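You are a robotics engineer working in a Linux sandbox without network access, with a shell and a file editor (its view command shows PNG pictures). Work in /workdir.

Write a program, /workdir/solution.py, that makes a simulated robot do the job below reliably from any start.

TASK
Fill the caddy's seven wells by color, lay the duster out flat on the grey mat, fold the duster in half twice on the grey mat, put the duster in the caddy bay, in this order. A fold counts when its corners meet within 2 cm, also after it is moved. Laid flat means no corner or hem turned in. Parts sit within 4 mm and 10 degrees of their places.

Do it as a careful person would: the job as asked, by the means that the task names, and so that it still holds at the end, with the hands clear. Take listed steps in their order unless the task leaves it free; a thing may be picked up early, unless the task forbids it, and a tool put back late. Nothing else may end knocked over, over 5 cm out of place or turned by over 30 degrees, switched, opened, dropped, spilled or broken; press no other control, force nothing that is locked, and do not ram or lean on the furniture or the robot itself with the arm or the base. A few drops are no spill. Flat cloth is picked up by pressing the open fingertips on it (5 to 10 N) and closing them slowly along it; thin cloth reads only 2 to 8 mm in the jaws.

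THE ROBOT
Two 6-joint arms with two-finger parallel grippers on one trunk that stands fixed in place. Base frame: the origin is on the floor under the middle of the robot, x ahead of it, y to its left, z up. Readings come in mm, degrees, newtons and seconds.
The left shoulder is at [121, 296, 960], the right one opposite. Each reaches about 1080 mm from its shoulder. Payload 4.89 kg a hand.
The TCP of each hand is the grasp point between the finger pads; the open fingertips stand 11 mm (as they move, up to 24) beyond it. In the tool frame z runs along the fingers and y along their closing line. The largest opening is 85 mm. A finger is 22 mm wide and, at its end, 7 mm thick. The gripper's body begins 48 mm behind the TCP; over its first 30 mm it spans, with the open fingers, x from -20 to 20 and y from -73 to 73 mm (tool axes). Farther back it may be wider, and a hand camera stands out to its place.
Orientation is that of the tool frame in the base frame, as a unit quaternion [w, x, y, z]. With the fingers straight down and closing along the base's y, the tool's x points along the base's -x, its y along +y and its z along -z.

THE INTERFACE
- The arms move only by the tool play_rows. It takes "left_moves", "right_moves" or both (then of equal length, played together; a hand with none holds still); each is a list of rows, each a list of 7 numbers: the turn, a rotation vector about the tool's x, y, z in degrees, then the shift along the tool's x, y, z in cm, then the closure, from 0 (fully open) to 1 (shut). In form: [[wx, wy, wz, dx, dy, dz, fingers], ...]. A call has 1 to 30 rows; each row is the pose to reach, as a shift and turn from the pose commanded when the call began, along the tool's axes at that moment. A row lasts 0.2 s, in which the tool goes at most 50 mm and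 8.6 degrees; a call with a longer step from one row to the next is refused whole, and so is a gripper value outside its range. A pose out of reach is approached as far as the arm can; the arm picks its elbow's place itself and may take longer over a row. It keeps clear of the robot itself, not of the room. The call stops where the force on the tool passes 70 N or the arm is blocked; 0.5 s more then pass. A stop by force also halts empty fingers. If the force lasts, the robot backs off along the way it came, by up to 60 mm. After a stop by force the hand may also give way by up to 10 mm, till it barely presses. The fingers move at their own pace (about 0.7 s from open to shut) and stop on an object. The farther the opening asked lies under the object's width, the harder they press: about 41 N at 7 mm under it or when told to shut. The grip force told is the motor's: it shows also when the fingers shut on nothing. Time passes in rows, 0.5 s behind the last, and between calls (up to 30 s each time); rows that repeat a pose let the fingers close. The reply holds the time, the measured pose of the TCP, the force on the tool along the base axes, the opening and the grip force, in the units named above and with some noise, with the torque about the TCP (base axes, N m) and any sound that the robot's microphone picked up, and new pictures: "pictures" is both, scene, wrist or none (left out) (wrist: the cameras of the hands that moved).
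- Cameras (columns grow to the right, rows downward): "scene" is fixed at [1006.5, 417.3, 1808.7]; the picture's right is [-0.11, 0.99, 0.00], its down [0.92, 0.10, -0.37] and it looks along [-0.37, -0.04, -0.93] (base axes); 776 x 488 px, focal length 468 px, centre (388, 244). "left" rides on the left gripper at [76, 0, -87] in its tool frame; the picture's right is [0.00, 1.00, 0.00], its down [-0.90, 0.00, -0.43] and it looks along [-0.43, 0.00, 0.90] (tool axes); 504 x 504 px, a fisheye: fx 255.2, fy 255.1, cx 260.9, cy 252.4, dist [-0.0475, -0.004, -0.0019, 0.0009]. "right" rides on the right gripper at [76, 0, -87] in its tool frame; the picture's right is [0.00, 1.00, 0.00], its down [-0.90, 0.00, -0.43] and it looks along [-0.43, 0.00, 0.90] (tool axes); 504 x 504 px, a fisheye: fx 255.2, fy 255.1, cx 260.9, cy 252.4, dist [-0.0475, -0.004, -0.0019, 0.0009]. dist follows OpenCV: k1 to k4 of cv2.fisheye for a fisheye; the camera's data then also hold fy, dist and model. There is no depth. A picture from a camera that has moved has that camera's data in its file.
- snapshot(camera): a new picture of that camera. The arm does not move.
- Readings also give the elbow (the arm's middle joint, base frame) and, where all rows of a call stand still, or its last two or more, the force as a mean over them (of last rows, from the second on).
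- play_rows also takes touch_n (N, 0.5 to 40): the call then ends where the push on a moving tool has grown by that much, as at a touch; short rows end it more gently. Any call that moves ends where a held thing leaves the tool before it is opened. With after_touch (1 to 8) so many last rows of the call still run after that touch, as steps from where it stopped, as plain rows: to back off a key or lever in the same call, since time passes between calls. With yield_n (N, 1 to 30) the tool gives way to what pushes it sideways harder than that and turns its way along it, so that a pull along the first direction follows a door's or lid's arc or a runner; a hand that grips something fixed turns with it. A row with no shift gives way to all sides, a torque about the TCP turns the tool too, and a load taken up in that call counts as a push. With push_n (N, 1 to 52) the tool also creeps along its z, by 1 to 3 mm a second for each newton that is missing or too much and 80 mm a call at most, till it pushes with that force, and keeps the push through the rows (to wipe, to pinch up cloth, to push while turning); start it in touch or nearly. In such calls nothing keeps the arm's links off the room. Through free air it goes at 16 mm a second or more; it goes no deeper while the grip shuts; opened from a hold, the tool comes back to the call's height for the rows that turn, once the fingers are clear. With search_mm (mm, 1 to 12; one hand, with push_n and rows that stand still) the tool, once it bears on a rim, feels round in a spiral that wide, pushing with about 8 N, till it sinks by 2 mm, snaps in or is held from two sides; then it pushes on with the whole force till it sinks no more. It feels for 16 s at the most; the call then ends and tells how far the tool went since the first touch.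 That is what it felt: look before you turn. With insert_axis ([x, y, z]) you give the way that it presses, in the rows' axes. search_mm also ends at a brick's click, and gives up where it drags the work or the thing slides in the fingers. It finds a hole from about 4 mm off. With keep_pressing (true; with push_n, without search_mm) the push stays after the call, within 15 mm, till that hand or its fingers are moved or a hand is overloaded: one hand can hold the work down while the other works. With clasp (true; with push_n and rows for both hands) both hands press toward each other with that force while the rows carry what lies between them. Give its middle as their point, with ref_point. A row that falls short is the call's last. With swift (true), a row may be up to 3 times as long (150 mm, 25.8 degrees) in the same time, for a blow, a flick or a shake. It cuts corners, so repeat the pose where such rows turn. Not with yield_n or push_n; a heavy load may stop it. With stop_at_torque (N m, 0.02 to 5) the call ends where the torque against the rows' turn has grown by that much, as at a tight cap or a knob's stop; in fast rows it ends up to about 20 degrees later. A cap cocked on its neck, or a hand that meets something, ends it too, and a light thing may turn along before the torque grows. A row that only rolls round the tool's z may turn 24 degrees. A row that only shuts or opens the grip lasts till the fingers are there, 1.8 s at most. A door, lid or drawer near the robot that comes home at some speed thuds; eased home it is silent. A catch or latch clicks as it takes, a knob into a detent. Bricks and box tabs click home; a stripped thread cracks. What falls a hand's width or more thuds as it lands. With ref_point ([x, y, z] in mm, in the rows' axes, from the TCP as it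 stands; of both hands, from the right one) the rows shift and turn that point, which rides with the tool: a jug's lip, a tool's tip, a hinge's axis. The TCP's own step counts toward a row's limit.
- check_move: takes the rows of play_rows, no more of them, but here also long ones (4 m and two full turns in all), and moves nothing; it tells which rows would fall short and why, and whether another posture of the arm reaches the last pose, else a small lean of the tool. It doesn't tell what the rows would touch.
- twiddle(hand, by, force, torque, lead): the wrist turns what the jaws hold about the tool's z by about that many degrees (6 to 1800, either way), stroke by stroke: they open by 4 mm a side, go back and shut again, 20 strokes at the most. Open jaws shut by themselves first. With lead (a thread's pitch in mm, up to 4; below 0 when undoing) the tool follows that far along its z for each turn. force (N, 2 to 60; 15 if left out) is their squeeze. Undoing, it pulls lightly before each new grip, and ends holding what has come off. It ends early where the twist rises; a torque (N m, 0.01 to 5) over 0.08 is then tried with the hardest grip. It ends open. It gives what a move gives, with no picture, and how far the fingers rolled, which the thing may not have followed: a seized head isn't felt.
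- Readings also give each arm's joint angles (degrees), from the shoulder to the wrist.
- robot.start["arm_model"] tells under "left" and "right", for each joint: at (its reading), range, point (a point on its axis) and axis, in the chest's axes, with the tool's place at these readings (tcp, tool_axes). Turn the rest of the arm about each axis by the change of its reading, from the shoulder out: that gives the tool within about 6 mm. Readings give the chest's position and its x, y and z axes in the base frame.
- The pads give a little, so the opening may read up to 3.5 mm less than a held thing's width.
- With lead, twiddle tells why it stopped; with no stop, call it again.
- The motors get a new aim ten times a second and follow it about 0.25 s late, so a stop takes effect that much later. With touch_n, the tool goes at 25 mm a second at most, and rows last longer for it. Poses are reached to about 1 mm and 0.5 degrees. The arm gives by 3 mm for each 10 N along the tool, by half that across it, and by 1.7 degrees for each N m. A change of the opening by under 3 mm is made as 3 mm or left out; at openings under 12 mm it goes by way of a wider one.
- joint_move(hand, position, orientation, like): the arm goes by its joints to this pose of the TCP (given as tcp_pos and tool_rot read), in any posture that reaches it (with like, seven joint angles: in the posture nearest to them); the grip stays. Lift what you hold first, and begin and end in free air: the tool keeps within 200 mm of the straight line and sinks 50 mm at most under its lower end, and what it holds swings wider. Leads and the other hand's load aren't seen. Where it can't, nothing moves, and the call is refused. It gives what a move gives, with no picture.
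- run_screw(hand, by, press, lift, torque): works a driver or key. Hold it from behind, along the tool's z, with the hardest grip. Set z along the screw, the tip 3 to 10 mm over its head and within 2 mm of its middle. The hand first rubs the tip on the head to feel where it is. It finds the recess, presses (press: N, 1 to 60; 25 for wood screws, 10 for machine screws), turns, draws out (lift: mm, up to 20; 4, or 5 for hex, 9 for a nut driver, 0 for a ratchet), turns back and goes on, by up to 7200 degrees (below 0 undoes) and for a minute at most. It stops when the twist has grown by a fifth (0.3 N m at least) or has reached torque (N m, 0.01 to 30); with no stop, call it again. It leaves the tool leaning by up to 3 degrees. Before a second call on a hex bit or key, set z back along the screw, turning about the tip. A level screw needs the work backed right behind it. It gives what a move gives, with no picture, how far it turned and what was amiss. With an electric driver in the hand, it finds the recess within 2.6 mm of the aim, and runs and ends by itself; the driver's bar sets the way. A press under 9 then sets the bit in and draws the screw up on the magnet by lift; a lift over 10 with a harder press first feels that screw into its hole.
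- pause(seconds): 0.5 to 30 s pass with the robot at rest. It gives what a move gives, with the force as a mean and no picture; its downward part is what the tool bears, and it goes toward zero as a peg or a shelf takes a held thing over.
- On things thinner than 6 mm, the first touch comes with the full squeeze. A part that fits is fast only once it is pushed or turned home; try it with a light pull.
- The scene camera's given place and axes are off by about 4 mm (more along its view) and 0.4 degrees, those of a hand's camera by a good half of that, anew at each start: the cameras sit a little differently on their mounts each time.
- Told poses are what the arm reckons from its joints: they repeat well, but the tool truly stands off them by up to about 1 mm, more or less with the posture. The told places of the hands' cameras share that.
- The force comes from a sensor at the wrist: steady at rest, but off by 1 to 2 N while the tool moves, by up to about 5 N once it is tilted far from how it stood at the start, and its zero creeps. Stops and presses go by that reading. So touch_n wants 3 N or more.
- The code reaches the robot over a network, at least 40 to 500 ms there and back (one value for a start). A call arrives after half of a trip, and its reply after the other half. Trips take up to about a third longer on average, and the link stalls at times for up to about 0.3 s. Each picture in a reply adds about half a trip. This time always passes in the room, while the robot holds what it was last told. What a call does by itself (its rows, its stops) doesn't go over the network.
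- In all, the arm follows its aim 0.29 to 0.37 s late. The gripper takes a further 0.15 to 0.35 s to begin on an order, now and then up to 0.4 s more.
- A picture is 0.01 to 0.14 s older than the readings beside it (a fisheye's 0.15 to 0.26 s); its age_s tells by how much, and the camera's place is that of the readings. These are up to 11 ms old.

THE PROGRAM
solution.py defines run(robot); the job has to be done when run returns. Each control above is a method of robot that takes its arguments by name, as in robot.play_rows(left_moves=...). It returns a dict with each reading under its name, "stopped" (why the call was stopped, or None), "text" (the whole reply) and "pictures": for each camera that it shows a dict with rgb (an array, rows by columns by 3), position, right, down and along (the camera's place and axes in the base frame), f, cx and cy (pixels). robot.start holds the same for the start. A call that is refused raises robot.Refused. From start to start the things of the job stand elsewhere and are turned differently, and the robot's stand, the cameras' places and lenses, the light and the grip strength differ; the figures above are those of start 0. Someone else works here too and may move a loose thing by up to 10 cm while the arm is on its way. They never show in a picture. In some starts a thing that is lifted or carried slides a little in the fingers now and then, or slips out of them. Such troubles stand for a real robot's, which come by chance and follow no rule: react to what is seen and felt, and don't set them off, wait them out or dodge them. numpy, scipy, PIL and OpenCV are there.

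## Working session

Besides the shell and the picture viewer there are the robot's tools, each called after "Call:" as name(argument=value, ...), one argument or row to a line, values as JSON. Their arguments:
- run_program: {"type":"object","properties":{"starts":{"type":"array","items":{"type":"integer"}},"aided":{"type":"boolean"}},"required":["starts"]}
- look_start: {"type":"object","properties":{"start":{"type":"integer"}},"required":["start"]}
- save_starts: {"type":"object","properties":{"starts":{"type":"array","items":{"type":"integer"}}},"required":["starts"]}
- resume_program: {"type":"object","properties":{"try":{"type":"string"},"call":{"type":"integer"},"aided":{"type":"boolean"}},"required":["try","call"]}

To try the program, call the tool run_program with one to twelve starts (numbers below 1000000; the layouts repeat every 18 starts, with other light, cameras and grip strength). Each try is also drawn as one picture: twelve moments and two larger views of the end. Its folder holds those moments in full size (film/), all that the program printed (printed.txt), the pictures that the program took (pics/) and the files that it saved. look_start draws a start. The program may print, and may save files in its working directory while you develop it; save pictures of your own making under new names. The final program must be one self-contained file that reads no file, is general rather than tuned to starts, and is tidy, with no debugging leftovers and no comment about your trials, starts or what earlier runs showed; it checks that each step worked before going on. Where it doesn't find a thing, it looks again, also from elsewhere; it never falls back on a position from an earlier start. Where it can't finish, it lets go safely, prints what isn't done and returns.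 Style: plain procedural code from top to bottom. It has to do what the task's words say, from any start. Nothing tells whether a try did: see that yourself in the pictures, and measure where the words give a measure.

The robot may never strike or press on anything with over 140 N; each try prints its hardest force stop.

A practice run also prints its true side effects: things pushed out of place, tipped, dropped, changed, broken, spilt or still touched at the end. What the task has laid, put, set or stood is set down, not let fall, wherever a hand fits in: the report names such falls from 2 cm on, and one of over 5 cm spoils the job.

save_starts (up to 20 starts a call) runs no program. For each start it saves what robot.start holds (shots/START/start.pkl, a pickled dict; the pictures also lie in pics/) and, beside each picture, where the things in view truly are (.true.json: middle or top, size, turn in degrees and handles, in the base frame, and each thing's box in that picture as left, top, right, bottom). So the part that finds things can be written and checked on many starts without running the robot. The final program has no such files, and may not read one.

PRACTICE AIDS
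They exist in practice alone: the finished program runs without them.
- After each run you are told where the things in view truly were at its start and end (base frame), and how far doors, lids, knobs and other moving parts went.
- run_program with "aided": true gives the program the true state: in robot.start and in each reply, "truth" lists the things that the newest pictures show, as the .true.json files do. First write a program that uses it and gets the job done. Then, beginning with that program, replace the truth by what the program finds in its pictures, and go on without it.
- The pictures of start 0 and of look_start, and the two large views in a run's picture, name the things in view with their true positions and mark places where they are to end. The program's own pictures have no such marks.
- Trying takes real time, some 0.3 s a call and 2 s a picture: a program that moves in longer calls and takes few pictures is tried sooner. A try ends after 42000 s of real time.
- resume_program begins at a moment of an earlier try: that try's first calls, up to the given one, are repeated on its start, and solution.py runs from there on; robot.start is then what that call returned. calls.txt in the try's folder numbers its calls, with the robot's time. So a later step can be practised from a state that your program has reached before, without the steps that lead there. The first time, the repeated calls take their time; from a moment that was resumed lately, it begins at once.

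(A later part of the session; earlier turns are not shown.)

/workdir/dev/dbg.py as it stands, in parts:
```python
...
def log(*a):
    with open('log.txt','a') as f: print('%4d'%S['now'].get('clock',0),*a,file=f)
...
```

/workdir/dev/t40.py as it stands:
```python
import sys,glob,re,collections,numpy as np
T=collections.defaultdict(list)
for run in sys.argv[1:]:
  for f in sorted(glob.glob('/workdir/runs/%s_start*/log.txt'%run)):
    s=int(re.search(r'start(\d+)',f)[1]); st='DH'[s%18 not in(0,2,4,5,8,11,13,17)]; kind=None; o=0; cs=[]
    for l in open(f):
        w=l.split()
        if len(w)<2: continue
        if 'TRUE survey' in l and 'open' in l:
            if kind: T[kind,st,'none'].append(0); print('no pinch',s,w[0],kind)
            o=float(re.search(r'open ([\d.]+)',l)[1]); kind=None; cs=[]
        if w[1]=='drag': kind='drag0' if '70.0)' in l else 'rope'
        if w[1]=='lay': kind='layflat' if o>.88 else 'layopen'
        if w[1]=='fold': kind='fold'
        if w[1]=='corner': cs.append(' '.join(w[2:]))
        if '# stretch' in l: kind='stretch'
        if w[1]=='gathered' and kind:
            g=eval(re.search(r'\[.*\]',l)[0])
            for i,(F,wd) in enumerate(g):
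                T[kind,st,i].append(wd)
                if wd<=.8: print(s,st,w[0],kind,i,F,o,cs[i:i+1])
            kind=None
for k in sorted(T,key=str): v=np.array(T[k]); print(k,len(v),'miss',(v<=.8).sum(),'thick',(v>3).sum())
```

Call:
run_program(
  starts=[198,199,200,201,202,203,204,205,206,207,208,209],
  aided=true,
)

```text
start 198: the program ran to its end; ended at 1093 s after 372 calls; force stops 0; side effects: none; picture: runs/155_start198/film.png
truly, at the start (base frame, mm): paint pot middle [902.0, 544.0, 746.0], turned -174.0 degrees; paint pot middle [1018.0, 430.0, 746.0], turned 88.0 degrees; paint pot middle [834.0, 450.0, 746.0], turned -53.0 degrees; wax stick middle [976.0, 555.0, 745.0], turned -111.0 degrees; wax stick middle [899.0, 426.0, 745.0], turned 79.0 degrees; wax stick middle [957.0, 597.0, 745.0], turned 116.0 degrees; wax stick middle [907.0, 341.0, 745.0], turned 9.0 degrees; duster middle [750.0, 270.0, 736.0], its own corners [[678.0, 295.0, 721.0], [650.0, 208.0, 721.0], [849.0, 327.0, 722.0], [785.0, 398.0, 722.0]], 35% lying open; grey mat top [582.0, 547.0, 722.0], turned -45.0 degrees; caddy bay top [862.0, 108.0, 726.0], turned -45.0 degrees; work shorts middle [310.0, 776.0, 746.0], its own corners (two of the hem, then the upper outer ends) [[384.0, 811.0, 721.0], [265.0, 680.0, 721.0], [314.0, 787.0, 741.0], [342.0, 773.0, 748.0]], the middle of its top edge [389.0, 798.0, 744.0], 21% lying open
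truly, at the end (base frame, mm): paint pot middle [902.0, 544.0, 746.0], turned -174.0 degrees; paint pot middle [1018.0, 430.0, 746.0], turned 88.0 degrees; paint pot middle [834.0, 450.0, 746.0], turned -53.0 degrees; wax stick middle [976.0, 555.0, 745.0], turned -111.0 degrees; wax stick middle [899.0, 426.0, 745.0], turned 79.0 degrees; wax stick middle [957.0, 597.0, 745.0], turned 116.0 degrees; wax stick middle [907.0, 341.0, 745.0], turned 9.0 degrees; duster middle [511.0, 547.0, 727.0], its own corners [[715.0, 554.0, 723.0], [479.0, 716.0, 726.0], [330.0, 502.0, 727.0], [533.0, 407.0, 723.0]], 65% lying open; grey mat top [582.0, 547.0, 722.0], turned -45.0 degrees; caddy bay top [862.0, 108.0, 726.0], turned -45.0 degrees; folded work shorts middle [71.0, 1007.0, 744.0], turned -44.0 degrees; folded work shorts middle [63.0, 1006.0, 728.0], turned -46.0 degrees; work shorts middle [310.0, 776.0, 746.0], its own corners (two of the hem, then the upper outer ends) [[384.0, 811.0, 721.0], [265.0, 680.0, 721.0], [314.0, 787.0, 741.0], [342.0, 773.0, 748.0]], the middle of its top edge [389.0, 798.0, 744.0], 21% lying open
Not done: the duster does not lie flat

start 199: the program ran to its end; ended at 972 s after 380 calls; force stops 0; side effects: none; picture: runs/155_start199/film.png
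truly, at the start (base frame, mm): paint pot middle [1037.0, -258.0, 746.0], turned 143.0 degrees; paint pot middle [923.0, -332.0, 746.0], turned -59.0 degrees; paint pot middle [851.0, -309.0, 746.0], turned 107.0 degrees; wax stick middle [900.0, -214.0, 745.0], turned -147.0 degrees; wax stick middle [949.0, -225.0, 745.0], turned -159.0 degrees; wax stick middle [1001.0, -323.0, 745.0], turned 23.0 degrees; wax stick middle [954.0, -394.0, 745.0], turned -109.0 degrees; duster middle [661.0, -273.0, 737.0], its own corners [[632.0, -238.0, 721.0], [553.0, -273.0, 721.0], [792.0, -291.0, 721.0], [759.0, -190.0, 722.0]], 32% lying open; grey mat top [798.0, 25.0, 722.0], turned -90.0 degrees; caddy bay top [686.0, -483.0, 726.0], turned -90.0 degrees; touch-up caddy middle [748.0, -483.0, 738.0], turned -90.0 degrees
truly, at the end (base frame, mm): paint pot middle [1037.0, -258.0, 746.0], turned 143.0 degrees; paint pot middle [923.0, -332.0, 746.0], turned -59.0 degrees; paint pot middle [851.0, -309.0, 746.0], turned 107.0 degrees; wax stick middle [900.0, -214.0, 745.0], turned -147.0 degrees; wax stick middle [949.0, -225.0, 745.0], turned -159.0 degrees; wax stick middle [1001.0, -323.0, 745.0], turned 23.0 degrees; wax stick middle [954.0, -394.0, 745.0], turned -109.0 degrees; duster middle [702.0, 10.0, 725.0], its own corners [[842.0, 152.0, 728.0], [834.0, -135.0, 734.0], [576.0, -85.0, 737.0], [585.0, 121.0, 733.0]], 84% lying open; grey mat top [798.0, 25.0, 722.0], turned -90.0 degrees; caddy bay top [686.0, -483.0, 726.0], turned -90.0 degrees; touch-up caddy middle [748.0, -483.0, 738.0], turned -90.0 degrees
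Not done: the duster does not lie flat

start 200: the program ran to its end; ended at 967 s after 375 calls; force stops 0; side effects: none; picture: runs/155_start200/film.png
truly, at the start (base frame, mm): paint pot middle [976.0, 505.0, 746.0], turned -54.0 degrees; paint pot middle [882.0, 413.0, 746.0], turned -129.0 degrees; paint pot middle [1037.0, 422.0, 746.0], turned 6.0 degrees; wax stick middle [801.0, 396.0, 745.0], turned -110.0 degrees; wax stick middle [822.0, 462.0, 745.0], turned 156.0 degrees; wax stick middle [890.0, 506.0, 745.0], turned -163.0 degrees; wax stick middle [864.0, 334.0, 745.0], turned 61.0 degrees; duster middle [702.0, 249.0, 734.0], its own corners [[645.0, 282.0, 721.0], [618.0, 176.0, 721.0], [809.0, 311.0, 722.0], [704.0, 382.0, 722.0]], 36% lying open; grey mat top [582.0, 547.0, 722.0], turned -45.0 degrees; caddy bay top [862.0, 108.0, 726.0], turned -45.0 degrees
truly, at the end (base frame, mm): paint pot middle [976.0, 505.0, 746.0], turned -54.0 degrees; paint pot middle [882.0, 413.0, 746.0], turned -129.0 degrees; paint pot middle [1037.0, 422.0, 746.0], turned 6.0 degrees; wax stick middle [801.0, 396.0, 745.0], turned -110.0 degrees; wax stick middle [822.0, 462.0, 745.0], turned 156.0 degrees; wax stick middle [890.0, 506.0, 745.0], turned -163.0 degrees; wax stick middle [864.0, 334.0, 745.0], turned 61.0 degrees; duster middle [567.0, 531.0, 725.0], its own corners [[751.0, 566.0, 723.0], [596.0, 329.0, 723.0], [385.0, 497.0, 723.0], [538.0, 715.0, 723.0]], 93% lying open; grey mat top [582.0, 547.0, 722.0], turned -45.0 degrees; caddy bay top [862.0, 108.0, 726.0], turned -45.0 degrees; folded work shorts middle [71.0, 1007.0, 744.0], turned -44.0 degrees; folded work shorts middle [63.0, 1006.0, 728.0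], turned -46.0 degrees; work shorts middle [310.0, 776.0, 746.0], its own corners (two of the hem, then the upper outer ends) [[384.0, 811.0, 721.0], [265.0, 680.0, 721.0], [314.0, 787.0, 741.0], [342.0, 773.0, 748.0]], the middle of its top edge [389.0, 798.0, 744.0], 21% lying open
Not done: the duster does not lie flat

start 201: the program ran to its end; ended at 995 s after 407 calls; force stops 0; side effects: none; picture: runs/155_start201/film.png
truly, at the start (base frame, mm): paint pot middle [931.0, -249.0, 746.0], turned -151.0 degrees; paint pot middle [926.0, -325.0, 746.0], turned 73.0 degrees; paint pot middle [1018.0, -252.0, 746.0], turned 13.0 degrees; wax stick middle [869.0, -263.0, 745.0], turned -116.0 degrees; wax stick middle [827.0, -264.0, 745.0], turned -18.0 degrees; wax stick middle [1026.0, -364.0, 745.0], turned 45.0 degrees; wax stick middle [830.0, -346.0, 745.0], turned -105.0 degrees; duster middle [654.0, -272.0, 735.0], its own corners [[638.0, -208.0, 721.0], [557.0, -256.0, 721.0], [773.0, -309.0, 721.0], [727.0, -180.0, 722.0]], 32% lying open; grey mat top [798.0, 25.0, 722.0], turned -90.0 degrees; caddy bay top [686.0, -483.0, 726.0], turned -90.0 degrees; touch-up caddy middle [748.0, -483.0, 738.0], turned -90.0 degrees
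truly, at the end (base frame, mm): paint pot middle [931.0, -249.0, 746.0], turned -151.0 degrees; paint pot middle [926.0, -325.0, 746.0], turned 73.0 degrees; paint pot middle [1018.0, -252.0, 746.0], turned 13.0 degrees; wax stick middle [869.0, -263.0, 745.0], turned -116.0 degrees; wax stick middle [827.0, -264.0, 745.0], turned -18.0 degrees; wax stick middle [1026.0, -364.0, 745.0], turned 45.0 degrees; wax stick middle [830.0, -346.0, 745.0], turned -105.0 degrees; duster middle [861.0, 5.0, 730.0], its own corners [[893.0, -137.0, 728.0], [686.0, 20.0, 734.0], [925.0, 169.0, 731.0], [918.0, -90.0, 738.0]], 58% lying open; grey mat top [798.0, 25.0, 722.0], turned -90.0 degrees; caddy bay top [686.0, -483.0, 726.0], turned -90.0 degrees; touch-up caddy middle [748.0, -483.0, 738.0], turned -90.0 degrees
Not done: the duster does not lie flat

start 202: the program ran to its end; ended at 983 s after 363 calls; force stops 0; side effects: none; picture: runs/155_start202/film.png
truly, at the start (base frame, mm): paint pot middle [943.0, 476.0, 746.0], turned 171.0 degrees; paint pot middle [767.0, 414.0, 746.0], turned -110.0 degrees; paint pot middle [876.0, 512.0, 746.0], turned -42.0 degrees; wax stick middle [897.0, 418.0, 745.0], turned -79.0 degrees; wax stick middle [1024.0, 444.0, 745.0], turned -57.0 degrees; wax stick middle [818.0, 451.0, 745.0], turned 143.0 degrees; wax stick middle [993.0, 343.0, 745.0], turned 149.0 degrees; duster middle [702.0, 254.0, 734.0], its own corners [[618.0, 275.0, 721.0], [609.0, 188.0, 721.0], [796.0, 315.0, 721.0], [699.0, 380.0, 728.0]], 37% lying open; grey mat top [582.0, 547.0, 722.0], turned -45.0 degrees; caddy bay top [862.0, 108.0, 726.0], turned -45.0 degrees; work shorts middle [310.0, 776.0, 746.0],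 its own corners (two of the hem, then the upper outer ends) [[384.0, 811.0, 721.0], [265.0, 680.0, 721.0], [314.0, 787.0, 741.0], [342.0, 773.0, 748.0]], the middle of its top edge [389.0, 798.0, 744.0], 21% lying open
truly, at the end (base frame, mm): paint pot middle [943.0, 476.0, 746.0], turned 171.0 degrees; paint pot middle [767.0, 414.0, 746.0], turned -110.0 degrees; paint pot middle [876.0, 512.0, 746.0], turned -42.0 degrees; wax stick middle [897.0, 418.0, 745.0], turned -79.0 degrees; wax stick middle [1024.0, 444.0, 745.0], turned -57.0 degrees; wax stick middle [818.0, 451.0, 745.0], turned 143.0 degrees; wax stick middle [993.0, 343.0, 745.0], turned 149.0 degrees; duster middle [601.0, 505.0, 736.0], its own corners [[557.0, 586.0, 726.0], [516.0, 472.0, 723.0], [545.0, 406.0, 723.0], [520.0, 436.0, 723.0]], 30% lying open; grey mat top [582.0, 547.0, 722.0], turned -45.0 degrees; caddy bay top [862.0, 108.0, 726.0], turned -45.0 degrees; folded work shorts middle [71.0, 1007.0, 744.0], turned -44.0 degrees; folded work shorts middle [63.0, 1006.0, 728.0], turned -46.0 degrees; work shorts middle [310.0, 776.0, 746.0], its own corners (two of the hem, then the upper outer ends) [[384.0, 811.0, 721.0], [265.0, 680.0, 721.0], [314.0, 787.0, 741.0], [342.0, 773.0, 748.0]], the middle of its top edge [389.0, 798.0, 744.0], 21% lying open
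Not done: the duster does not lie flat

start 203: the program ran to its end; ended at 1003 s after 359 calls; force stops 0; side effects: none; picture: runs/155_start203/film.png
truly, at the start (base frame, mm): paint pot middle [936.0, 420.0, 746.0], turned 73.0 degrees; paint pot middle [863.0, 345.0, 746.0], turned -86.0 degrees; paint pot middle [847.0, 467.0, 746.0], turned -79.0 degrees; wax stick middle [1041.0, 483.0, 745.0], turned 9.0 degrees; wax stick middle [928.0, 497.0, 745.0], turned 20.0 degrees; wax stick middle [898.0, 585.0, 745.0], turned -138.0 degrees; wax stick middle [793.0, 375.0, 745.0], turned -44.0 degrees; duster middle [707.0, 240.0, 736.0], its own corners [[630.0, 251.0, 721.0], [630.0, 160.0, 721.0], [795.0, 314.0, 721.0], [693.0, 366.0, 722.0]], 36% lying open; grey mat top [582.0, 547.0, 722.0], turned -45.0 degrees; caddy bay top [862.0, 108.0, 726.0], turned -45.0 degrees; work shorts middle [310.0, 776.0, 746.0], its own corners (two of the hem, then the upper outer ends) [[384.0, 811.0, 721.0], [265.0, 680.0, 721.0], [314.0, 787.0, 741.0], [342.0, 773.0, 748.0]], the middle of its top edge [389.0, 798.0, 744.0], 21% lying open
truly, at the end (base frame, mm): paint pot middle [936.0, 420.0, 746.0], turned 73.0 degrees; paint pot middle [863.0, 345.0, 746.0], turned -86.0 degrees; paint pot middle [847.0, 467.0, 746.0], turned -79.0 degrees; wax stick middle [1041.0, 483.0, 745.0], turned 9.0 degrees; wax stick middle [928.0, 497.0, 745.0], turned 20.0 degrees; wax stick middle [898.0, 585.0, 745.0], turned -138.0 degrees; wax stick middle [793.0, 375.0, 745.0], turned -44.0 degrees; duster middle [549.0, 510.0, 724.0], its own corners [[523.0, 717.0, 728.0], [752.0, 535.0, 723.0], [568.0, 305.0, 726.0], [360.0, 494.0, 723.0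]], 97% lying open; grey mat top [582.0, 547.0, 722.0], turned -45.0 degrees; caddy bay top [862.0, 108.0, 726.0], turned -45.0 degrees; folded work shorts middle [71.0, 1007.0, 744.0], turned -44.0 degrees; folded work shorts middle [63.0, 1006.0, 728.0], turned -46.0 degrees; work shorts middle [310.0, 776.0, 746.0], its own corners (two of the hem, then the upper outer ends) [[384.0, 811.0, 721.0], [265.0, 680.0, 721.0], [314.0, 787.0, 741.0], [342.0, 773.0, 748.0]], the middle of its top edge [389.0, 798.0, 744.0], 21% lying open
Not done: the duster does not lie flat

start 204: the program ran to its end; ended at 1053 s after 405 calls; force stops 0; side effects: none; picture: runs/155_start204/film.png
truly, at the start (base frame, mm): paint pot middle [918.0, -288.0, 746.0], turned 0.0 degrees; paint pot middle [859.0, -246.0, 746.0], turned -91.0 degrees; paint pot middle [976.0, -399.0, 746.0], turned 124.0 degrees; wax stick middle [851.0, -353.0, 745.0], turned -121.0 degrees; wax stick middle [915.0, -385.0, 745.0], turned 36.0 degrees; wax stick middle [990.0, -343.0, 745.0], turned 77.0 degrees; wax stick middle [832.0, -303.0, 745.0], turned -73.0 degrees; duster middle [671.0, -317.0, 735.0], its own corners [[634.0, -251.0, 721.0], [564.0, -302.0, 721.0], [776.0, -351.0, 721.0], [789.0, -227.0, 722.0]], 37% lying open; grey mat top [798.0, -25.0, 722.0], turned -90.0 degrees; caddy bay top [686.0, -533.0, 726.0], turned -90.0 degrees
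truly, at the end (base frame, mm): paint pot middle [918.0, -288.0, 746.0], turned 0.0 degrees; paint pot middle [859.0, -246.0, 746.0], turned -91.0 degrees; paint pot middle [976.0, -399.0, 746.0], turned 124.0 degrees; wax stick middle [851.0, -353.0, 745.0], turned -121.0 degrees; wax stick middle [915.0, -385.0, 745.0], turned 36.0 degrees; wax stick middle [990.0, -343.0, 745.0], turned 77.0 degrees; wax stick middle [832.0, -303.0, 745.0], turned -73.0 degrees; duster middle [682.0, -538.0, 730.0], its own corners [[754.0, -459.0, 727.0], [750.0, -468.0, 729.0], [737.0, -485.0, 729.0], [755.0, -487.0, 733.0]], 27% lying open; grey mat top [798.0, -25.0, 722.0], turned -90.0 degrees; caddy bay top [686.0, -533.0, 726.0], turned -90.0 degrees
Not done: the duster does not lie flat

start 205: the program ran to its end; ended at 1049 s after 405 calls; force stops 0; side effects: none; picture: runs/155_start205/film.png
truly, at the start (base frame, mm): paint pot middle [1065.0, -389.0, 746.0], turned -119.0 degrees; paint pot middle [873.0, -339.0, 746.0], turned -111.0 degrees; paint pot middle [923.0, -250.0, 746.0], turned -110.0 degrees; wax stick middle [970.0, -359.0, 745.0], turned -23.0 degrees; wax stick middle [861.0, -268.0, 745.0], turned -41.0 degrees; wax stick middle [998.0, -273.0, 745.0], turned -60.0 degrees; wax stick middle [943.0, -404.0, 745.0], turned -59.0 degrees; duster middle [674.0, -317.0, 735.0], its own corners [[637.0, -254.0, 721.0], [563.0, -313.0, 721.0], [805.0, -355.0, 721.0], [771.0, -225.0, 726.0]], 34% lying open; grey mat top [798.0, -25.0, 722.0], turned -90.0 degrees; caddy bay top [686.0, -533.0, 726.0], turned -90.0 degrees; work shorts middle [768.0, 330.0, 746.0], its own corners (two of the hem, then the upper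 outer ends) [[845.0, 302.0, 721.0], [668.0, 294.0, 721.0], [779.0, 334.0, 741.0], [789.0, 305.0, 748.0]], the middle of its top edge [840.0, 289.0, 744.0], 21% lying open; touch-up caddy middle [748.0, -533.0, 738.0], turned -90.0 degrees
truly, at the end (base frame, mm): paint pot middle [1065.0, -389.0, 746.0], turned -119.0 degrees; paint pot middle [873.0, -339.0, 746.0], turned -111.0 degrees; paint pot middle [923.0, -250.0, 746.0], turned -110.0 degrees; wax stick middle [970.0, -359.0, 745.0], turned -23.0 degrees; wax stick middle [861.0, -268.0, 745.0], turned -41.0 degrees; wax stick middle [998.0, -273.0, 745.0], turned -60.0 degrees; wax stick middle [943.0, -404.0, 745.0], turned -59.0 degrees; duster middle [646.0, -66.0, 729.0], its own corners [[599.0, 9.0, 730.0], [589.0, 2.0, 723.0], [592.0, 4.0, 723.0], [605.0, -8.0, 724.0]], 21% lying open; grey mat top [798.0, -25.0, 722.0], turned -90.0 degrees; caddy bay top [686.0, -533.0, 726.0], turned -90.0 degrees
Not done: the duster does not lie flat

start 206: the program ran to its end; ended at 1055 s after 378 calls; force stops 0; side effects: none; picture: runs/155_start206/film.png
truly, at the start (base frame, mm): paint pot middle [954.0, 484.0, 746.0], turned 107.0 degrees; paint pot middle [877.0, 432.0, 746.0], turned 144.0 degrees; paint pot middle [829.0, 476.0, 746.0], turned -65.0 degrees; wax stick middle [841.0, 364.0, 745.0], turned 125.0 degrees; wax stick middle [800.0, 432.0, 745.0], turned -42.0 degrees; wax stick middle [1023.0, 472.0, 745.0], turned 164.0 degrees; wax stick middle [812.0, 393.0, 745.0], turned -44.0 degrees; duster middle [708.0, 234.0, 736.0], its own corners [[627.0, 238.0, 721.0], [631.0, 159.0, 721.0], [794.0, 302.0, 721.0], [736.0, 354.0, 722.0]], 32%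 lying open; grey mat top [582.0, 547.0, 722.0], turned -45.0 degrees; caddy bay top [862.0, 108.0, 726.0], turned -45.0 degrees; work shorts middle [310.0, 776.0, 746.0], its own corners (two of the hem, then the upper outer ends) [[384.0, 811.0, 721.0], [265.0, 680.0, 721.0], [314.0, 787.0, 741.0], [342.0, 773.0, 748.0]], the middle of its top edge [389.0, 798.0, 744.0], 21% lying open
truly, at the end (base frame, mm): paint pot middle [954.0, 484.0, 746.0], turned 107.0 degrees; paint pot middle [877.0, 432.0, 746.0], turned 144.0 degrees; paint pot middle [829.0, 476.0, 746.0], turned -65.0 degrees; wax stick middle [841.0, 364.0, 745.0], turned 125.0 degrees; wax stick middle [800.0, 432.0, 745.0], turned -42.0 degrees; wax stick middle [1023.0, 472.0, 745.0], turned 164.0 degrees; wax stick middle [812.0, 393.0, 745.0], turned -44.0 degrees; duster middle [521.0, 528.0, 727.0], its own corners [[614.0, 445.0, 726.0], [380.0, 582.0, 755.0], [509.0, 675.0, 748.0], [700.0, 523.0, 723.0]], 62% lying open; grey mat top [582.0, 547.0, 722.0], turned -45.0 degrees; caddy bay top [862.0, 108.0, 726.0], turned -45.0 degrees; folded work shorts middle [71.0, 1007.0, 744.0], turned -44.0 degrees; folded work shorts middle [63.0, 1006.0, 728.0], turned -46.0 degrees; work shorts middle [310.0, 776.0, 746.0], its own corners (two of the hem, then the upper outer ends) [[384.0, 811.0, 721.0], [265.0, 680.0, 721.0], [314.0, 787.0, 741.0], [342.0, 773.0, 748.0]], the middle of its top edge [389.0, 798.0, 744.0], 21% lying open
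Not done: the duster does not lie flat

start 207: the program ran to its end; ended at 968 s after 392 calls; force stops 2, the hardest at 96 N; side effects: none; picture: runs/155_start207/film.png
truly, at the start (base frame, mm): paint pot middle [837.0, -380.0, 746.0], turned 84.0 degrees; paint pot middle [1025.0, -562.0, 746.0], turned 155.0 degrees; paint pot middle [904.0, -407.0, 746.0], turned 91.0 degrees; wax stick middle [984.0, -450.0, 745.0], turned -4.0 degrees; wax stick middle [886.0, -360.0, 745.0], turned -100.0 degrees; wax stick middle [1026.0, -389.0, 745.0], turned -118.0 degrees; wax stick middle [878.0, -458.0, 745.0], turned -95.0 degrees; duster middle [693.0, -421.0, 735.0], its own corners [[646.0, -349.0, 721.0], [598.0, -427.0, 720.0], [822.0, -448.0, 721.0], [801.0, -345.0, 722.0]], 34% lying open; grey mat top [798.0, -125.0, 722.0], turned -90.0 degrees; caddy bay top [686.0, -633.0, 726.0], turned -90.0 degrees
truly, at the end (base frame, mm): paint pot middle [837.0, -380.0, 746.0], turned 84.0 degrees; paint pot middle [1025.0, -562.0, 746.0], turned 155.0 degrees; paint pot middle [904.0, -407.0, 746.0], turned 91.0 degrees; wax stick middle [984.0, -450.0, 745.0], turned -4.0 degrees; wax stick middle [886.0, -360.0, 745.0], turned -100.0 degrees; wax stick middle [1026.0, -389.0, 745.0], turned -118.0 degrees; wax stick middle [878.0, -458.0, 745.0], turned -95.0 degrees; duster middle [784.0, -118.0, 724.0], its own corners [[628.0, -251.0, 729.0], [662.0, 20.0, 737.0], [945.0, 9.0, 723.0], [915.0, -266.0, 729.0]], 92% lying open; grey mat top [798.0, -125.0, 722.0], turned -90.0 degrees; caddy bay top [686.0, -633.0, 726.0], turned -90.0 degrees
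Not done: the duster does not lie flat

start 208: the program ran to its end; ended at 950 s after 351 calls; force stops 0; side effects: none; picture: runs/155_start208/film.png
truly, at the start (base frame, mm): paint pot middle [1065.0, -381.0, 746.0], turned 90.0 degrees; paint pot middle [1067.0, -164.0, 746.0], turned -118.0 degrees; paint pot middle [944.0, -281.0, 746.0], turned -90.0 degrees; wax stick middle [845.0, -281.0, 745.0], turned -37.0 degrees; wax stick middle [864.0, -209.0, 745.0], turned -16.0 degrees; wax stick middle [821.0, -357.0, 745.0], turned 4.0 degrees; wax stick middle [968.0, -348.0, 745.0], turned -57.0 degrees; duster middle [652.0, -273.0, 734.0], its own corners [[615.0, -212.0, 721.0], [559.0, -262.0, 720.0], [769.0, -301.0, 721.0], [726.0, -175.0, 721.0]], 34% lying open; grey mat top [798.0, 25.0, 722.0], turned -90.0 degrees; caddy bay top [686.0, -483.0, 726.0], turned -90.0 degrees; touch-up caddy middle [748.0, -483.0, 738.0], turned -90.0 degrees; work shorts middle [768.0, 380.0, 746.0], its own corners (two of the hem, then the upper outer ends) [[845.0, 352.0, 721.0], [668.0, 344.0, 721.0], [779.0, 384.0, 741.0], [789.0, 355.0, 748.0]], the middle of its top edge [840.0, 339.0, 744.0], 21% lying open
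truly, at the end (base frame, mm): paint pot middle [1065.0, -381.0, 746.0], turned 90.0 degrees; paint pot middle [1067.0, -164.0, 746.0], turned -118.0 degrees; paint pot middle [944.0, -281.0, 746.0], turned -90.0 degrees; wax stick middle [845.0, -281.0, 745.0], turned -37.0 degrees; wax stick middle [864.0, -209.0, 745.0], turned -16.0 degrees; wax stick middle [821.0, -357.0, 745.0], turned 4.0 degrees; wax stick middle [968.0, -348.0, 745.0], turned -57.0 degrees; duster middle [756.0, 36.0, 725.0], its own corners [[613.0, -110.0, 727.0], [903.0, -95.0, 723.0], [859.0, 139.0, 734.0], [619.0, 170.0, 723.0]], 90% lying open; grey mat top [798.0, 25.0, 722.0], turned -90.0 degrees; caddy bay top [686.0, -483.0, 726.0], turned -90.0 degrees; touch-up caddy middle [748.0, -483.0, 738.0], turned -90.0 degrees
Not done: the duster does not lie flat

start 209: the program ran to its end; ended at 1156 s after 464 calls; force stops 0; side effects: none; picture: runs/155_start209/film.png
truly, at the start (base frame, mm): paint pot middle [878.0, 428.0, 746.0], turned -40.0 degrees; paint pot middle [924.0, 493.0, 746.0], turned 109.0 degrees; paint pot middle [976.0, 416.0, 746.0], turned 28.0 degrees; wax stick middle [830.0, 451.0, 745.0], turned 123.0 degrees; wax stick middle [1029.0, 340.0, 745.0], turned 178.0 degrees; wax stick middle [796.0, 419.0, 745.0], turned 172.0 degrees; wax stick middle [864.0, 327.0, 745.0], turned -44.0 degrees; duster middle [693.0, 249.0, 733.0], its own corners [[626.0, 272.0, 721.0], [609.0, 181.0, 721.0], [793.0, 318.0, 722.0], [709.0, 378.0, 722.0]], 37% lying open; grey mat top [582.0, 547.0, 722.0], turned -45.0 degrees; caddy bay top [862.0, 108.0, 726.0], turned -45.0 degrees
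truly, at the end (base frame, mm): paint pot middle [878.0, 428.0, 746.0], turned -40.0 degrees; paint pot middle [924.0, 493.0, 746.0], turned 109.0 degrees; paint pot middle [976.0, 416.0, 746.0], turned 28.0 degrees; wax stick middle [830.0, 451.0, 745.0], turned 123.0 degrees; wax stick middle [1029.0, 340.0, 745.0], turned 178.0 degrees; wax stick middle [796.0, 419.0, 745.0], turned 172.0 degrees; wax stick middle [864.0, 327.0, 745.0], turned -44.0 degrees; duster middle [594.0, 472.0, 731.0], its own corners [[655.0, 457.0, 723.0], [767.0, 447.0, 731.0], [619.0, 530.0, 752.0], [452.0, 490.0, 744.0]], 48% lying open; grey mat top [582.0, 547.0, 722.0], turned -45.0 degrees; caddy bay top [862.0, 108.0, 726.0], turned -45.0 degrees; folded work shorts middle [71.0, 1007.0, 744.0], turned -44.0 degrees; folded work shorts middle [63.0, 1006.0, 728.0], turned -46.0 degrees; work shorts middle [310.0, 776.0, 746.0], its own corners (two of the hem, then the upper outer ends) [[384.0, 811.0, 721.0], [265.0, 680.0, 721.0], [314.0, 787.0, 741.0], [342.0, 773.0, 748.0]], the middle of its top edge [389.0, 798.0, 744.0], 21% lying open
Not done: the duster does not lie flat
```

```bash
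cd /workdir/dev; W=1500 python3 st.py 155; python3 t40.py 155 | tail -20
```

```text
198 D # bench [0.2 0.9] -0.2 35 d 71 L2.6 97(10) #i10 98(5) F 51/p9 # over [23. 20.] SHORT # faces [2.8, 3.2] 2.8 # short 8.0 26/a21 # apart [2.5, 0.0] P26/a21 # fold seen 1.5 24.5 s7.6>6.9 25/a22 # apart [2.5, 0.0] P25/a22 # fold seen -4.5 21.0 s3.2>3.2 # bay [155. 162. 172. 149.] [-80.82 -91.76] [84.18 84.82] B26/a18 # apart [5.0, 4.5] 26/a18 # lift True 27/p45 L10.9n 33 d 29 # rope 243 d 31 # rope 304 d SHORT d 39 # rope 347 # stretch 39 L12.3 47 d SHORT d 32 # rope 356 # stretch 41 L7.8 TROUBLE
199 H # bench [ 0.1 -0.7] 0.28 32 d 78 L2.4 SHORT 41 d 49 # rope 372 # stretch 49 L5.9 83 L3.1 72 L5.3 96(4) L3.7 97(6) F 50/p30 # over [14. 19.] # faces [2.0, 2.0] 2.8 # short 20.5 26/a31 L7.0 SHORT 35 d 44 # rope 378 # stretch 34 L8.6 45 d 50 # rope 353 # stretch 44 L7.6 TROUBLE
200 D # bench [-0.7 0.7] -0.07 36 d 82 L2.9 97(6) F 49/p11 # over [23. 22.] SHORT # faces [2.3, 2.3] 2.8 # short 0.0 26/a11 # apart [3.0, 0.0] P26/a11 # fold seen 0.5 24.5 s3.1>2.9 # bay [152. 153. 155. 147.] [-73.98 -79.92] [85.69 82.49] B26/a24 # apart [4.5, 22.0] 26/a24 # lift True 32 L6.8n 45 d 32 # rope 337 # stretch 39 L12.5n 44 L6.4 41 d 40 # rope 341 # stretch 45 L10.1 47 L5.0 89 L5.5 TROUBLE
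201 H # bench [1.3 0.6] 0.18 32 d 74 L2.4 98(6) F 51/p15 # over [23. 19.] # faces [2.0, 2.0] 2.8 # short 0.0 27/a12 # apart [4.0, 0.0] P27/a12 # fold seen -1.0 24.5 s4.4>4.0 # bay [155. 154. 169. 157.] [-80.6 -77.24] [85.04 93.32] B26/a17 # apart [6.0, 3.5] #DONE 26/a17 # lift True 32 L4.6 SHORT 63 L4.9 95(10) #i10 #i9 97(11) L2.9 94(10) #i10 94(10) L5.4 94(11) #i10 96(11) F 50/p32 # over [25. 21.] # faces [2.0, 2.4] 2.8 # short 0.0 26/a23 # apart [4.0, 0.0] P26/a23 # fold seen -0.5 24.5 s3.2>2.8 # bay [154. 158. 160. 152.] [-76.45 -76.74] [81.55 87.9 ] B26/a22 # apart [7.5, 4.0] #DONE 26/a22 # lift True 30 L5.0 TROUBLE
202 D # bench [-0.9 0.3] 0.08 37 d 71 L5.1 97(8) F 49/p12 # over [22. 22.] SHORT # faces [2.4, 2.4] 2.8 # short 0.0 26/a16 # apart [0.0, 0.0] P26/a16 # fold seen -1.0 24.5 s2.8>2.8 # bay [153. 153. 146. 151.] [-73.14 -77.4 ] [82.8 79.59] B25/a29 # apart [3.0, 24.0] 25/a29 # lift True 43 L6.7 71 L1.9 96(7) F SHORT 91(11) L2.0 98(9) F 52/p17 # over [20. 20.] SHORT # faces [2.4, 2.1] 2.8 # short 0.0 26/a16 # apart [0.0, 0.0] P26/a16 # fold seen -1.5 24.5 s7.7>2.8 26/a15 # apart [0.0, 0.0] P26/a15 # fold seen -5.5 21.0 s2.8>2.8 # bay [165. 170. 176. 148.] [-75.94 -75.4 ] [ 96.8 100.59] B28/a44 # apart [37.5, 21.5] 28/a44 # lift True TROUBLE
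203 D # bench [ 0.1 -0.6] 0.41 36 d 81 L6.1 90(14) L2.9 95(12) #i12 96(15) L5.1 99(5) F 50/p15 # over [23. 20.] SHORT SHORT # faces [2.4, 8.3] 2.8 50/p14 # over [21. 28.] SHORT SHORT # faces [2.4, 2.4] 2.8 # short 0.0 27/a21 # apart [0.0, 0.0] P27/a21 # fold seen 0.0 24.5 s3.5>3.5 # bay [158. 158. 159. 155.] [-77.58 -82.3 ] [85.62 81.38] B26/a12 # apart [5.0, 6.5] #DONE 26/a12 # lift True 33/p20 L10.2n 26/p57 d 33 # rope 227 d 36 # rope 355 # stretch 33 L6.3 77 L4.4 TROUBLE
204 H # bench [-0.4 1.4] -0.46 37 d 75 L2.5 99(5) F 50/p7 # over [18. 23.] # faces [1.9, 1.9] 2.8 # short 0.0 27/a8 # apart [0.0, 0.0] P27/a8 # fold seen -0.5 24.5 s8.3>7.0 26/a9 # apart [0.0, 0.0] P26/a9 # fold seen -3.5 21.0 s3.8>3.8 # bay [144. 153. 154. 149.] [-74.8 -86.06] [81.15 68.94] B26/a28 # apart [0.0, 3.5] #DONE 26/a28 # lift True 25/a54 L5.9 23 d 31 # rope 336 # stretch 30 L9.3 54 L5.3 94(6) L3.8 98(3) F 49/p27 # over [18. 21.] # faces [2.9, 2.9] 2.8 # short 0.0 26/a55 # apart [47.0, 0.0] P26/a55 # fold seen 3.0 24.5 s6.7>2.9 25/a48 # apart [32.5, 0.0] P25/a48 # fold seen -0.5 21.0 s3.2>3.2 # bay [155. 159. 145. 149.] [-75.8 -80.74] [84.19 77.94] B27/a31 # apart [0.0, 3.5] #DONE TROUBLE
205 H # bench [0.4 1.8] -0.53 34 d 45 L6.3 99(8) F 50/p17 # over [23. 22.] # faces [2.1, 2.1] 2.8 # short 0.0 26/a12 # apart [5.0, 0.0] P26/a12 # fold seen 1.0 24.5 s4.8>4.5 # bay [155. 161. 175. 158.] [-85.3 -79.91] [89.25 95.49] B27/a19 # apart [15.0, 5.0] 27/a19 # lift True 32 L4.4 37 d 23 # rope 255 d 33 # rope 319 d 25 # rope 334 # stretch 37 L10.1 69 L4.3 88 L2.3 98(6) F 50/p8 # over [19. 19.] # faces [2.1, 2.1] 2.8 # short 0.0 26/a21 # apart [5.0, 0.0] P26/a21 # fold seen 1.5 24.5 s0.0>0.0 25/a20 # apart [10.5, 3.5] P25/a20 # fold seen -1.0 28.0 s1.5>1.5 21/a18 TROUBLE
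206 D # bench [-0.3 0.3] -0.01 32 d 59 L6.9 37 d SHORT d 50 # rope 360 # stretch 47 L10.0 91(17) L3.4 97(9) F 49/p7 # over [20. 19.] SHORT SHORT # faces [2.5, 2.5] 2.8 # short 12.5 26/a10 # apart [0.0, 0.0] P26/a10 # fold seen 1.0 24.5 s6.5>1.5 27/a40 L8.2n 39 d 37 # rope 367 # stretch 43 d 43 # rope 312 d 30 # rope 248 d 31 # rope 296 # stretch 35 L10.8 TROUBLE
207 H # bench [0.5 0.7] -0.18 34 d 55 L3.2 95(10) #i10 96(6) F 51/p16 # over [19. 23.] # faces [2.1, 2.1] 2.8 # short 0.0 27/a7 # apart [0.0, 0.0] P27/a7 # fold seen -0.5 24.5 s5.7>5.2 26/a14 # apart [0.0, 0.0] P26/a14 # fold seen -2.5 21.0 s3.1>3.1 # bay [156. 154. 154. 154.] [-76.34 -78.16] [88.11 84.84] B26/a10 # apart [3.0, 4.0] #DONE 26/a10 # lift True 34/a78 L11.2 SHORT LOST SHORT 51/p47 L3.1 49/p30 L5.6 SHORT 46/p17 L7.0 97(9) F 51/p14 # over [23. 21.] # faces [2.1, 2.3] 2.8 # short 54.5 27/a17 L10.7 SHORT LOST 59 L2.4 54 L3.4 TROUBLE
208 H # bench [-0.5 -0.1] 0.12 34 d 46 L6.3 67 L4.9 88 L2.4 98(9) F 50/p28 # over [11. 23.] # faces [2.1, 8.5] 2.8 50/p26 # over [11. 25.] # faces [2.1, 2.3] 2.8 # short 0.0 27/a20 # apart [5.5, 2.5] P27/a20 # fold seen -1.5 24.5 s3.9>3.7 # bay [147. 155. 165. 156.] [-74.65 -84.15] [83.35 81.65] B27/a42 # apart [4.5, 13.0] #DONE 27/a42 # lift True 34 L5.2 32 d 40 # rope 290 d 36 # rope 333 d 37 # rope 318 # stretch 48 L5.1 79 L5.0 TROUBLE
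209 D # bench [-1.1 0.9] -0.44 37 d 64 L7.7 80 L3.1 95(13) #i13 #i13 97(15) L2.4 97(15) #i15 98(11) L6.4 98(9) F 50/p21 # over [27. 21.] # faces [2.5, 3.7] 2.8 # short 0.0 26/a30 # apart [0.5, 7.5] P26/a30 # fold seen 0.5 24.5 s7.1>1.9 24/a32 # apart [0.0, 0.5] P24/a32 # fold seen -5.0 21.0 s1.9>1.9 22/a29 L11.4 SHORT SHORT SHORT SHORT SHORT SHORT 32 d 40 # rope 356 # stretch 41 L11.4 46 L13.7 SHORT 47 d 40 # rope 324 d 32 # rope 270 d 34 # rope 325 # stretch SHORT 36 L5.7 TROUBLE
('drag0', 'D', 0) 6 miss 0 thick 2
('drag0', 'H', 0) 6 miss 0 thick 2
('fold', 'D', 0) 8 miss 1 thick 2
('fold', 'D', 1) 8 miss 0 thick 4
('fold', 'H', 0) 10 miss 0 thick 2
('fold', 'H', 1) 10 miss 0 thick 2
('layflat', 'D', 0) 7 miss 0 thick 5
('layflat', 'D', 1) 7 miss 0 thick 4
('layflat', 'H', 0) 4 miss 0 thick 0
('layflat', 'H', 1) 4 miss 0 thick 1
('layopen', 'D', 0) 27 miss 0 thick 13
('layopen', 'D', 1) 27 miss 1 thick 10
('layopen', 'H', 0) 34 miss 3 thick 11
('layopen', 'H', 1) 34 miss 0 thick 17
('rope', 'D', 0) 20 miss 3 thick 10
('rope', 'H', 0) 10 miss 0 thick 6
('stretch', 'D', 0) 10 miss 1 thick 2
('stretch', 'D', 1) 10 miss 0 thick 8
('stretch', 'H', 0) 6 miss 0 thick 2
('stretch', 'H', 1) 6 miss 0 thick 3
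```

```bash
cd /workdir/dev; cat > t47.py <<'EOF'
# stow: corners before, hanging, after (sorted by layer order in the packet: bottom..top)
import sys,glob,re,numpy as np
for run in sys.argv[1:]:
  for f in sorted(glob.glob('/workdir/runs/%s_start*/log.txt'%run)):
    s=int(re.search(r'start(\d+)',f)[1]); st={}
    for l in open(f):
        w=l.split()
        if len(w)>2 and w[1]=='TRUE' and '(' in l:
            st[w[2]]=np.array([list(map(int,m)) for m in re.findall(r'\((-?\d+),(-?\d+),(-?\d+)\)',l)]); st[w[2]+'a']=int(re.search(r'all (\d+)',l)[1]); st[w[2]+'w']=l.split(' w ')[1].strip()
            if w[2]=='stowed' and 'hanging' in st and 'flat' in st:
                F=st['flat']; # layers: right half is... 
                far=F[:,1]>F[:,1].mean(); right=F[:,0]>F[:,0].mean()
                try: o=[np.flatnonzero(a&b)[0] for a,b in((far,right),(far,~right),(~far,~right),(~far,right))]
                except: continue
                fm=lambda C:' '.join('(%3d,%3d,%2d)'%tuple(c) for c in C)
                P=st['packet'][o]; P=P-[*np.median(P[:,:2],0).astype(int),0]; P=np.c_[P[:,1],-P[:,0],P[:,2]]
                print(run,s,'D' if s%18 in(0,2,4,5,8,11,13,17) else 'H',w[0],sc,'P%2d'%st['packeta'],fm(P),'| B%2d'%st['stoweda'],fm(st['stowed'][o]-[433,-37,4]))
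        if len(w)>2 and w[1]=='scooped': sc=w[2]
EOF
python3 t47.py 150 151 152 153 154 155
```

```text
152 174 H 318 6.4 P38 ( -9,-34, 1) (  5,  2, 1) ( -5,  1, 1) (  5, -1, 2) | B40 (  1,-19, 1) ( 21, 16, 1) (  0,  0, 1) (  5, -3, 1)
152 175 D 475 3.7 P21 (  8, -1, 2) (  7,  3, 1) ( -7, -2, 7) (-13,  0, 1) | B18 ( 15,-18, 1) ( 17, -4, 2) ( 14,-13,18) ( 11, -7,13)
152 177 H 389 4.8 P30 ( -3, -3, 1) (  3,  3, 1) (-12,  5,13) ( 10,-14, 4) | B28 ( 11,-11, 1) ( 13,-10, 1) ( 17, -2,21) ( 29,-20, 3)
152 178 H 521 7.1 P13 (  5, -2,10) (  5,  1, 3) ( -5,  0,12) ( -5,  1, 2) | B10 (  8, -4, 5) ( 13,  2, 1) (  9, -6, 7) (  7,  0, 6)
152 179 D 473 6.7 P21 (  6, -1, 2) (  3,  4, 1) ( -3,  1, 1) (-13, -9, 1) | B26 ( 14, -6, 1) ( 17, -1, 1) (  5,-24, 5) (  7, -9, 3)
152 180 D 339 4.4 P19 (  7, -3, 2) (  6,  2, 1) ( -6,  2, 3) (-11, -6, 1) | B 7 ( 10, -6, 1) ( 13,  0, 1) (  8,  1, 2) (  7,  0, 1)
152 181 H 629 3.6 P23 (  5,  0, 2) (  6,  1, 1) ( -5,  0,12) (-13,-13, 1) | B14 ( 10, -5, 1) ( 16, -2, 1) ( 14, -3,15) ( 11, -7, 2)
152 182 D 312 7.9 P12 (  2, -9, 2) (  5, -1, 1) ( -2,  2, 2) ( -5,  1, 1) | B 7 ( 10, -7, 1) ( 14, -4, 1) (  8, -2, 1) ( 10,  0, 1)
152 185 D 342 2.9 P12 (  4, -3, 2) (  5,  0, 1) ( -4,  1, 9) ( -5,  0, 5) | B 9 (  7, -6, 3) ( 11, -7, 1) (  8, -2, 9) (  7, -2, 4)
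153 186 H 329 6.4>3.2 P26 ( -2,-20, 1) (  6,  5, 1) ( -1,  3, 4) (  1, -3, 1) | B22 ( 10, -9, 1) ( 19, 12, 1) ( 10,  8, 1) ( 14,  7, 1)
153 186 H 357 6.4>3.2 P26 ( -2,-20, 1) (  6,  5, 1) ( -1,  3, 4) (  1, -3, 1) | B20 (  0,  3, 1) ( 11, 20, 1) (  0, 19, 1) (  4, 19, 1)
153 187 H 312 4.3>4.0 P 6 (  1, -5, 2) (  2,  1, 1) ( -1,  1, 1) ( -2, -1, 1) | B15 (  8, -4, 4) ( 12,  1, 1) (  7,-13, 6) (  4, -7, 3)
153 187 H 341 4.3>4.0 P 6 (  1, -5, 2) (  2,  1, 1) ( -1,  1, 1) ( -2, -1, 1) | B12 ( -7, 12, 4) ( -2, 17, 1) ( -6, 10, 5) (-11,  9, 4)
153 189 H 604 8.0>4.0 P10 (  2, -3, 5) (  0,  2, 4) (  0,  2,14) ( -3, -1,13) | B45 (  2, -5, 2) ( 11,  4, 7) ( 36, 16, 1) ( -2, -6,13)
153 189 H 638 8.0>4.0 P10 (  2, -3, 5) (  0,  2, 4) (  0,  2,14) ( -3, -1,13) | B47 (-16, 12, 2) ( -7, 19, 5) ( 21, 34,21) (-13, 10,17)
153 190 H 619 3.6>3.1 P12 (  4,  0, 4) (  7,  1, 3) ( -4,  0, 3) ( -5, -4, 3) | B 8 (  8, -5, 4) ( 12, -8, 3) (  8, -1, 4) (  6, -7, 5)
153 190 H 653 3.6>3.1 P12 (  4,  0, 4) (  7,  1, 3) ( -4,  0, 3) ( -5, -4, 3) | B 9 (  2,  2, 4) (  6,  0, 3) (  2,  9, 3) (  0,  2, 5)
153 194 H 731 4.3>2.7 P42 ( -2,  1, 2) (  0,  4, 1) ( 32,-20,15) ( -1,  0,18) | B68 (-16,-61,25) (-15,-32, 1) ( 41,-29,14) (-17,-58,38)
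153 194 H 1442 6.6>3.1 P19 ( -1,  0,10) (  0,  1, 9) ( -1,  6,12) ( 10, -8, 4) | B44 ( -1,-28,17) (  2,-25,13) ( 20,-13,13) ( 11,-55, 3)
153 194 H 1470 6.6>3.1 P19 ( -1,  0,10) (  0,  1, 9) ( -1,  6,12) ( 10, -8, 4) | B44 ( -9,-16,19) (-14,-13,14) ( -5,  6, 7) ( -6,-38, 3)
153 195 H 591 3.7>3.7 P16 (  4, -1, 2) (  4,  1, 1) ( -5,  1, 9) ( -9, -9, 5) | B 8 ( 12, -9, 1) ( 17, -5, 1) ( 10, -5, 5) ( 14, -7, 2)
153 195 H 623 3.7>3.7 P16 (  4, -1, 2) (  4,  1, 1) ( -5,  1, 9) ( -9, -9, 5) | B 9 (  0,  1, 1) (  5,  6, 1) ( -3, 10, 1) (  2,  4, 1)
153 196 H 369 3.6>3.6 P12 (  2,  0, 2) (  4,  6, 1) ( -3,  0, 6) ( -7,  1, 1) | B 8 (  7, -2, 1) ( 10,  2, 1) (  4, -2, 5) (  6,  2, 1)
153 196 H 397 3.6>3.6 P12 (  2,  0, 2) (  4,  6, 1) ( -3,  0, 6) ( -7,  1, 1) | B 7 (  0,  4, 1) (  3,  9, 1) ( -4,  8, 3) ( -2,  8, 1)
154 202 D 877 3.1>2.8 P35 (  2,  0, 1) (  7,  6, 1) ( -3,  0, 7) (-11,-24, 1) | B15 ( 11,  1, 2) ( 15,  6, 1) (  4, -2,10) (  8, -7, 3)
154 204 H 583 4.5>4.5 P15 ( -1, -8, 1) (  5, -1, 1) ( -2,  1, 2) (  0,  7, 2) | B 9 ( -1,-15, 1) (  6,-11, 1) ( -1,-15, 4) ( -3,-11, 2)
155 198 D 465 3.2>3.2 P22 (  0, -6, 1) ( 19, -1, 1) ( -3,  2, 4) ( -1,  0, 2) | B18 (  1,-19, 2) (  6,-21, 1) (  2, -4, 7) (  1,-14, 3)
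155 200 D 320 3.1>2.9 P11 (  3, -1, 3) (  3,  3, 1) ( -3,  1, 3) ( -7, -2, 1) | B24 (  8, -7, 1) ( 12, -1, 1) (  6,-25, 4) (  7, -9, 1)
155 201 H 296 4.4>4.0 P12 (  4,  0, 2) (  4,  0, 1) ( -4,  4,10) ( -5, -1, 3) | B17 (  8,  0, 1) ( 15,  1, 1) ( 14, 14, 9) ( 11,  6, 3)
155 201 H 871 3.2>2.8 P23 (  3,  0, 2) (  3,  1, 1) ( -3,-16,15) ( -8,  3, 2) | B22 ( 12,  6, 1) ( 18,  8, 1) ( 11, -8,15) ( 11, 11, 3)
155 202 D 332 2.8>2.8 P16 (  4,  0, 2) (  4,  3, 1) ( -4,  0, 1) (-11, -3, 1) | B29 ( 12, -5, 1) ( 16,  0, 1) (  7,-29, 3) ( 10, -5, 1)
155 202 D 925 2.8>2.8 P15 ( -3, -4, 7) (  3, -3, 1) (  2,  6,14) ( -4,  3,11) | B44 ( 11, -7, 8) ( 18, -2, 1) ( 46, 19,15) ( 12,  3,13)
155 203 D 591 3.5>3.5 P21 (  9,  2, 2) (  9,  2, 1) ( -9, -2,13) ( -9,-10, 1) | B12 ( 16,  4, 1) ( 19,  8, 1) ( 11,  4, 9) ( 11,  0, 5)
155 204 H 366 3.8>3.8 P 9 (  0, -4, 1) (  7,  0, 1) (  0,  0, 2) ( -2,  1, 1) | B28 (  5,-13, 1) ( 10,-10, 1) (  1,-37, 4) (  1,-18, 1)
155 204 H 1042 3.2>3.2 P48 (-12,  2, 5) (-23, -3, 1) ( 12,  5,18) ( 22,-12,16) | B31 (  9,-13, 3) (  0, -9, 1) ( 28, -8, 7) ( 26,-26, 3)
155 205 H 312 4.8>4.5 P12 (  1, -1, 3) (  6,  1, 1) ( -3,  2,10) ( -2, -2, 7) | B19 ( 11, -1, 1) ( 18, -1, 1) ( 22, 13, 8) ( 13,  1, 8)
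155 207 H 362 3.1>3.1 P14 (  2, -3, 3) (  9,  4, 1) ( -4,  0, 5) ( -3,  1, 4) | B10 ( 14,  0, 4) ( 21,  6, 1) ( 13,  2, 7) ( 15,  4, 4)
155 208 H 530 3.9>3.7 P20 ( 14, -9, 9) (  0,  4, 1) (  0,  0,12) ( -1,  1, 2) | B42 ( 19,-12, 9) ( 17,  8, 1) (  9,-34, 5) (  6, -5, 4)
```

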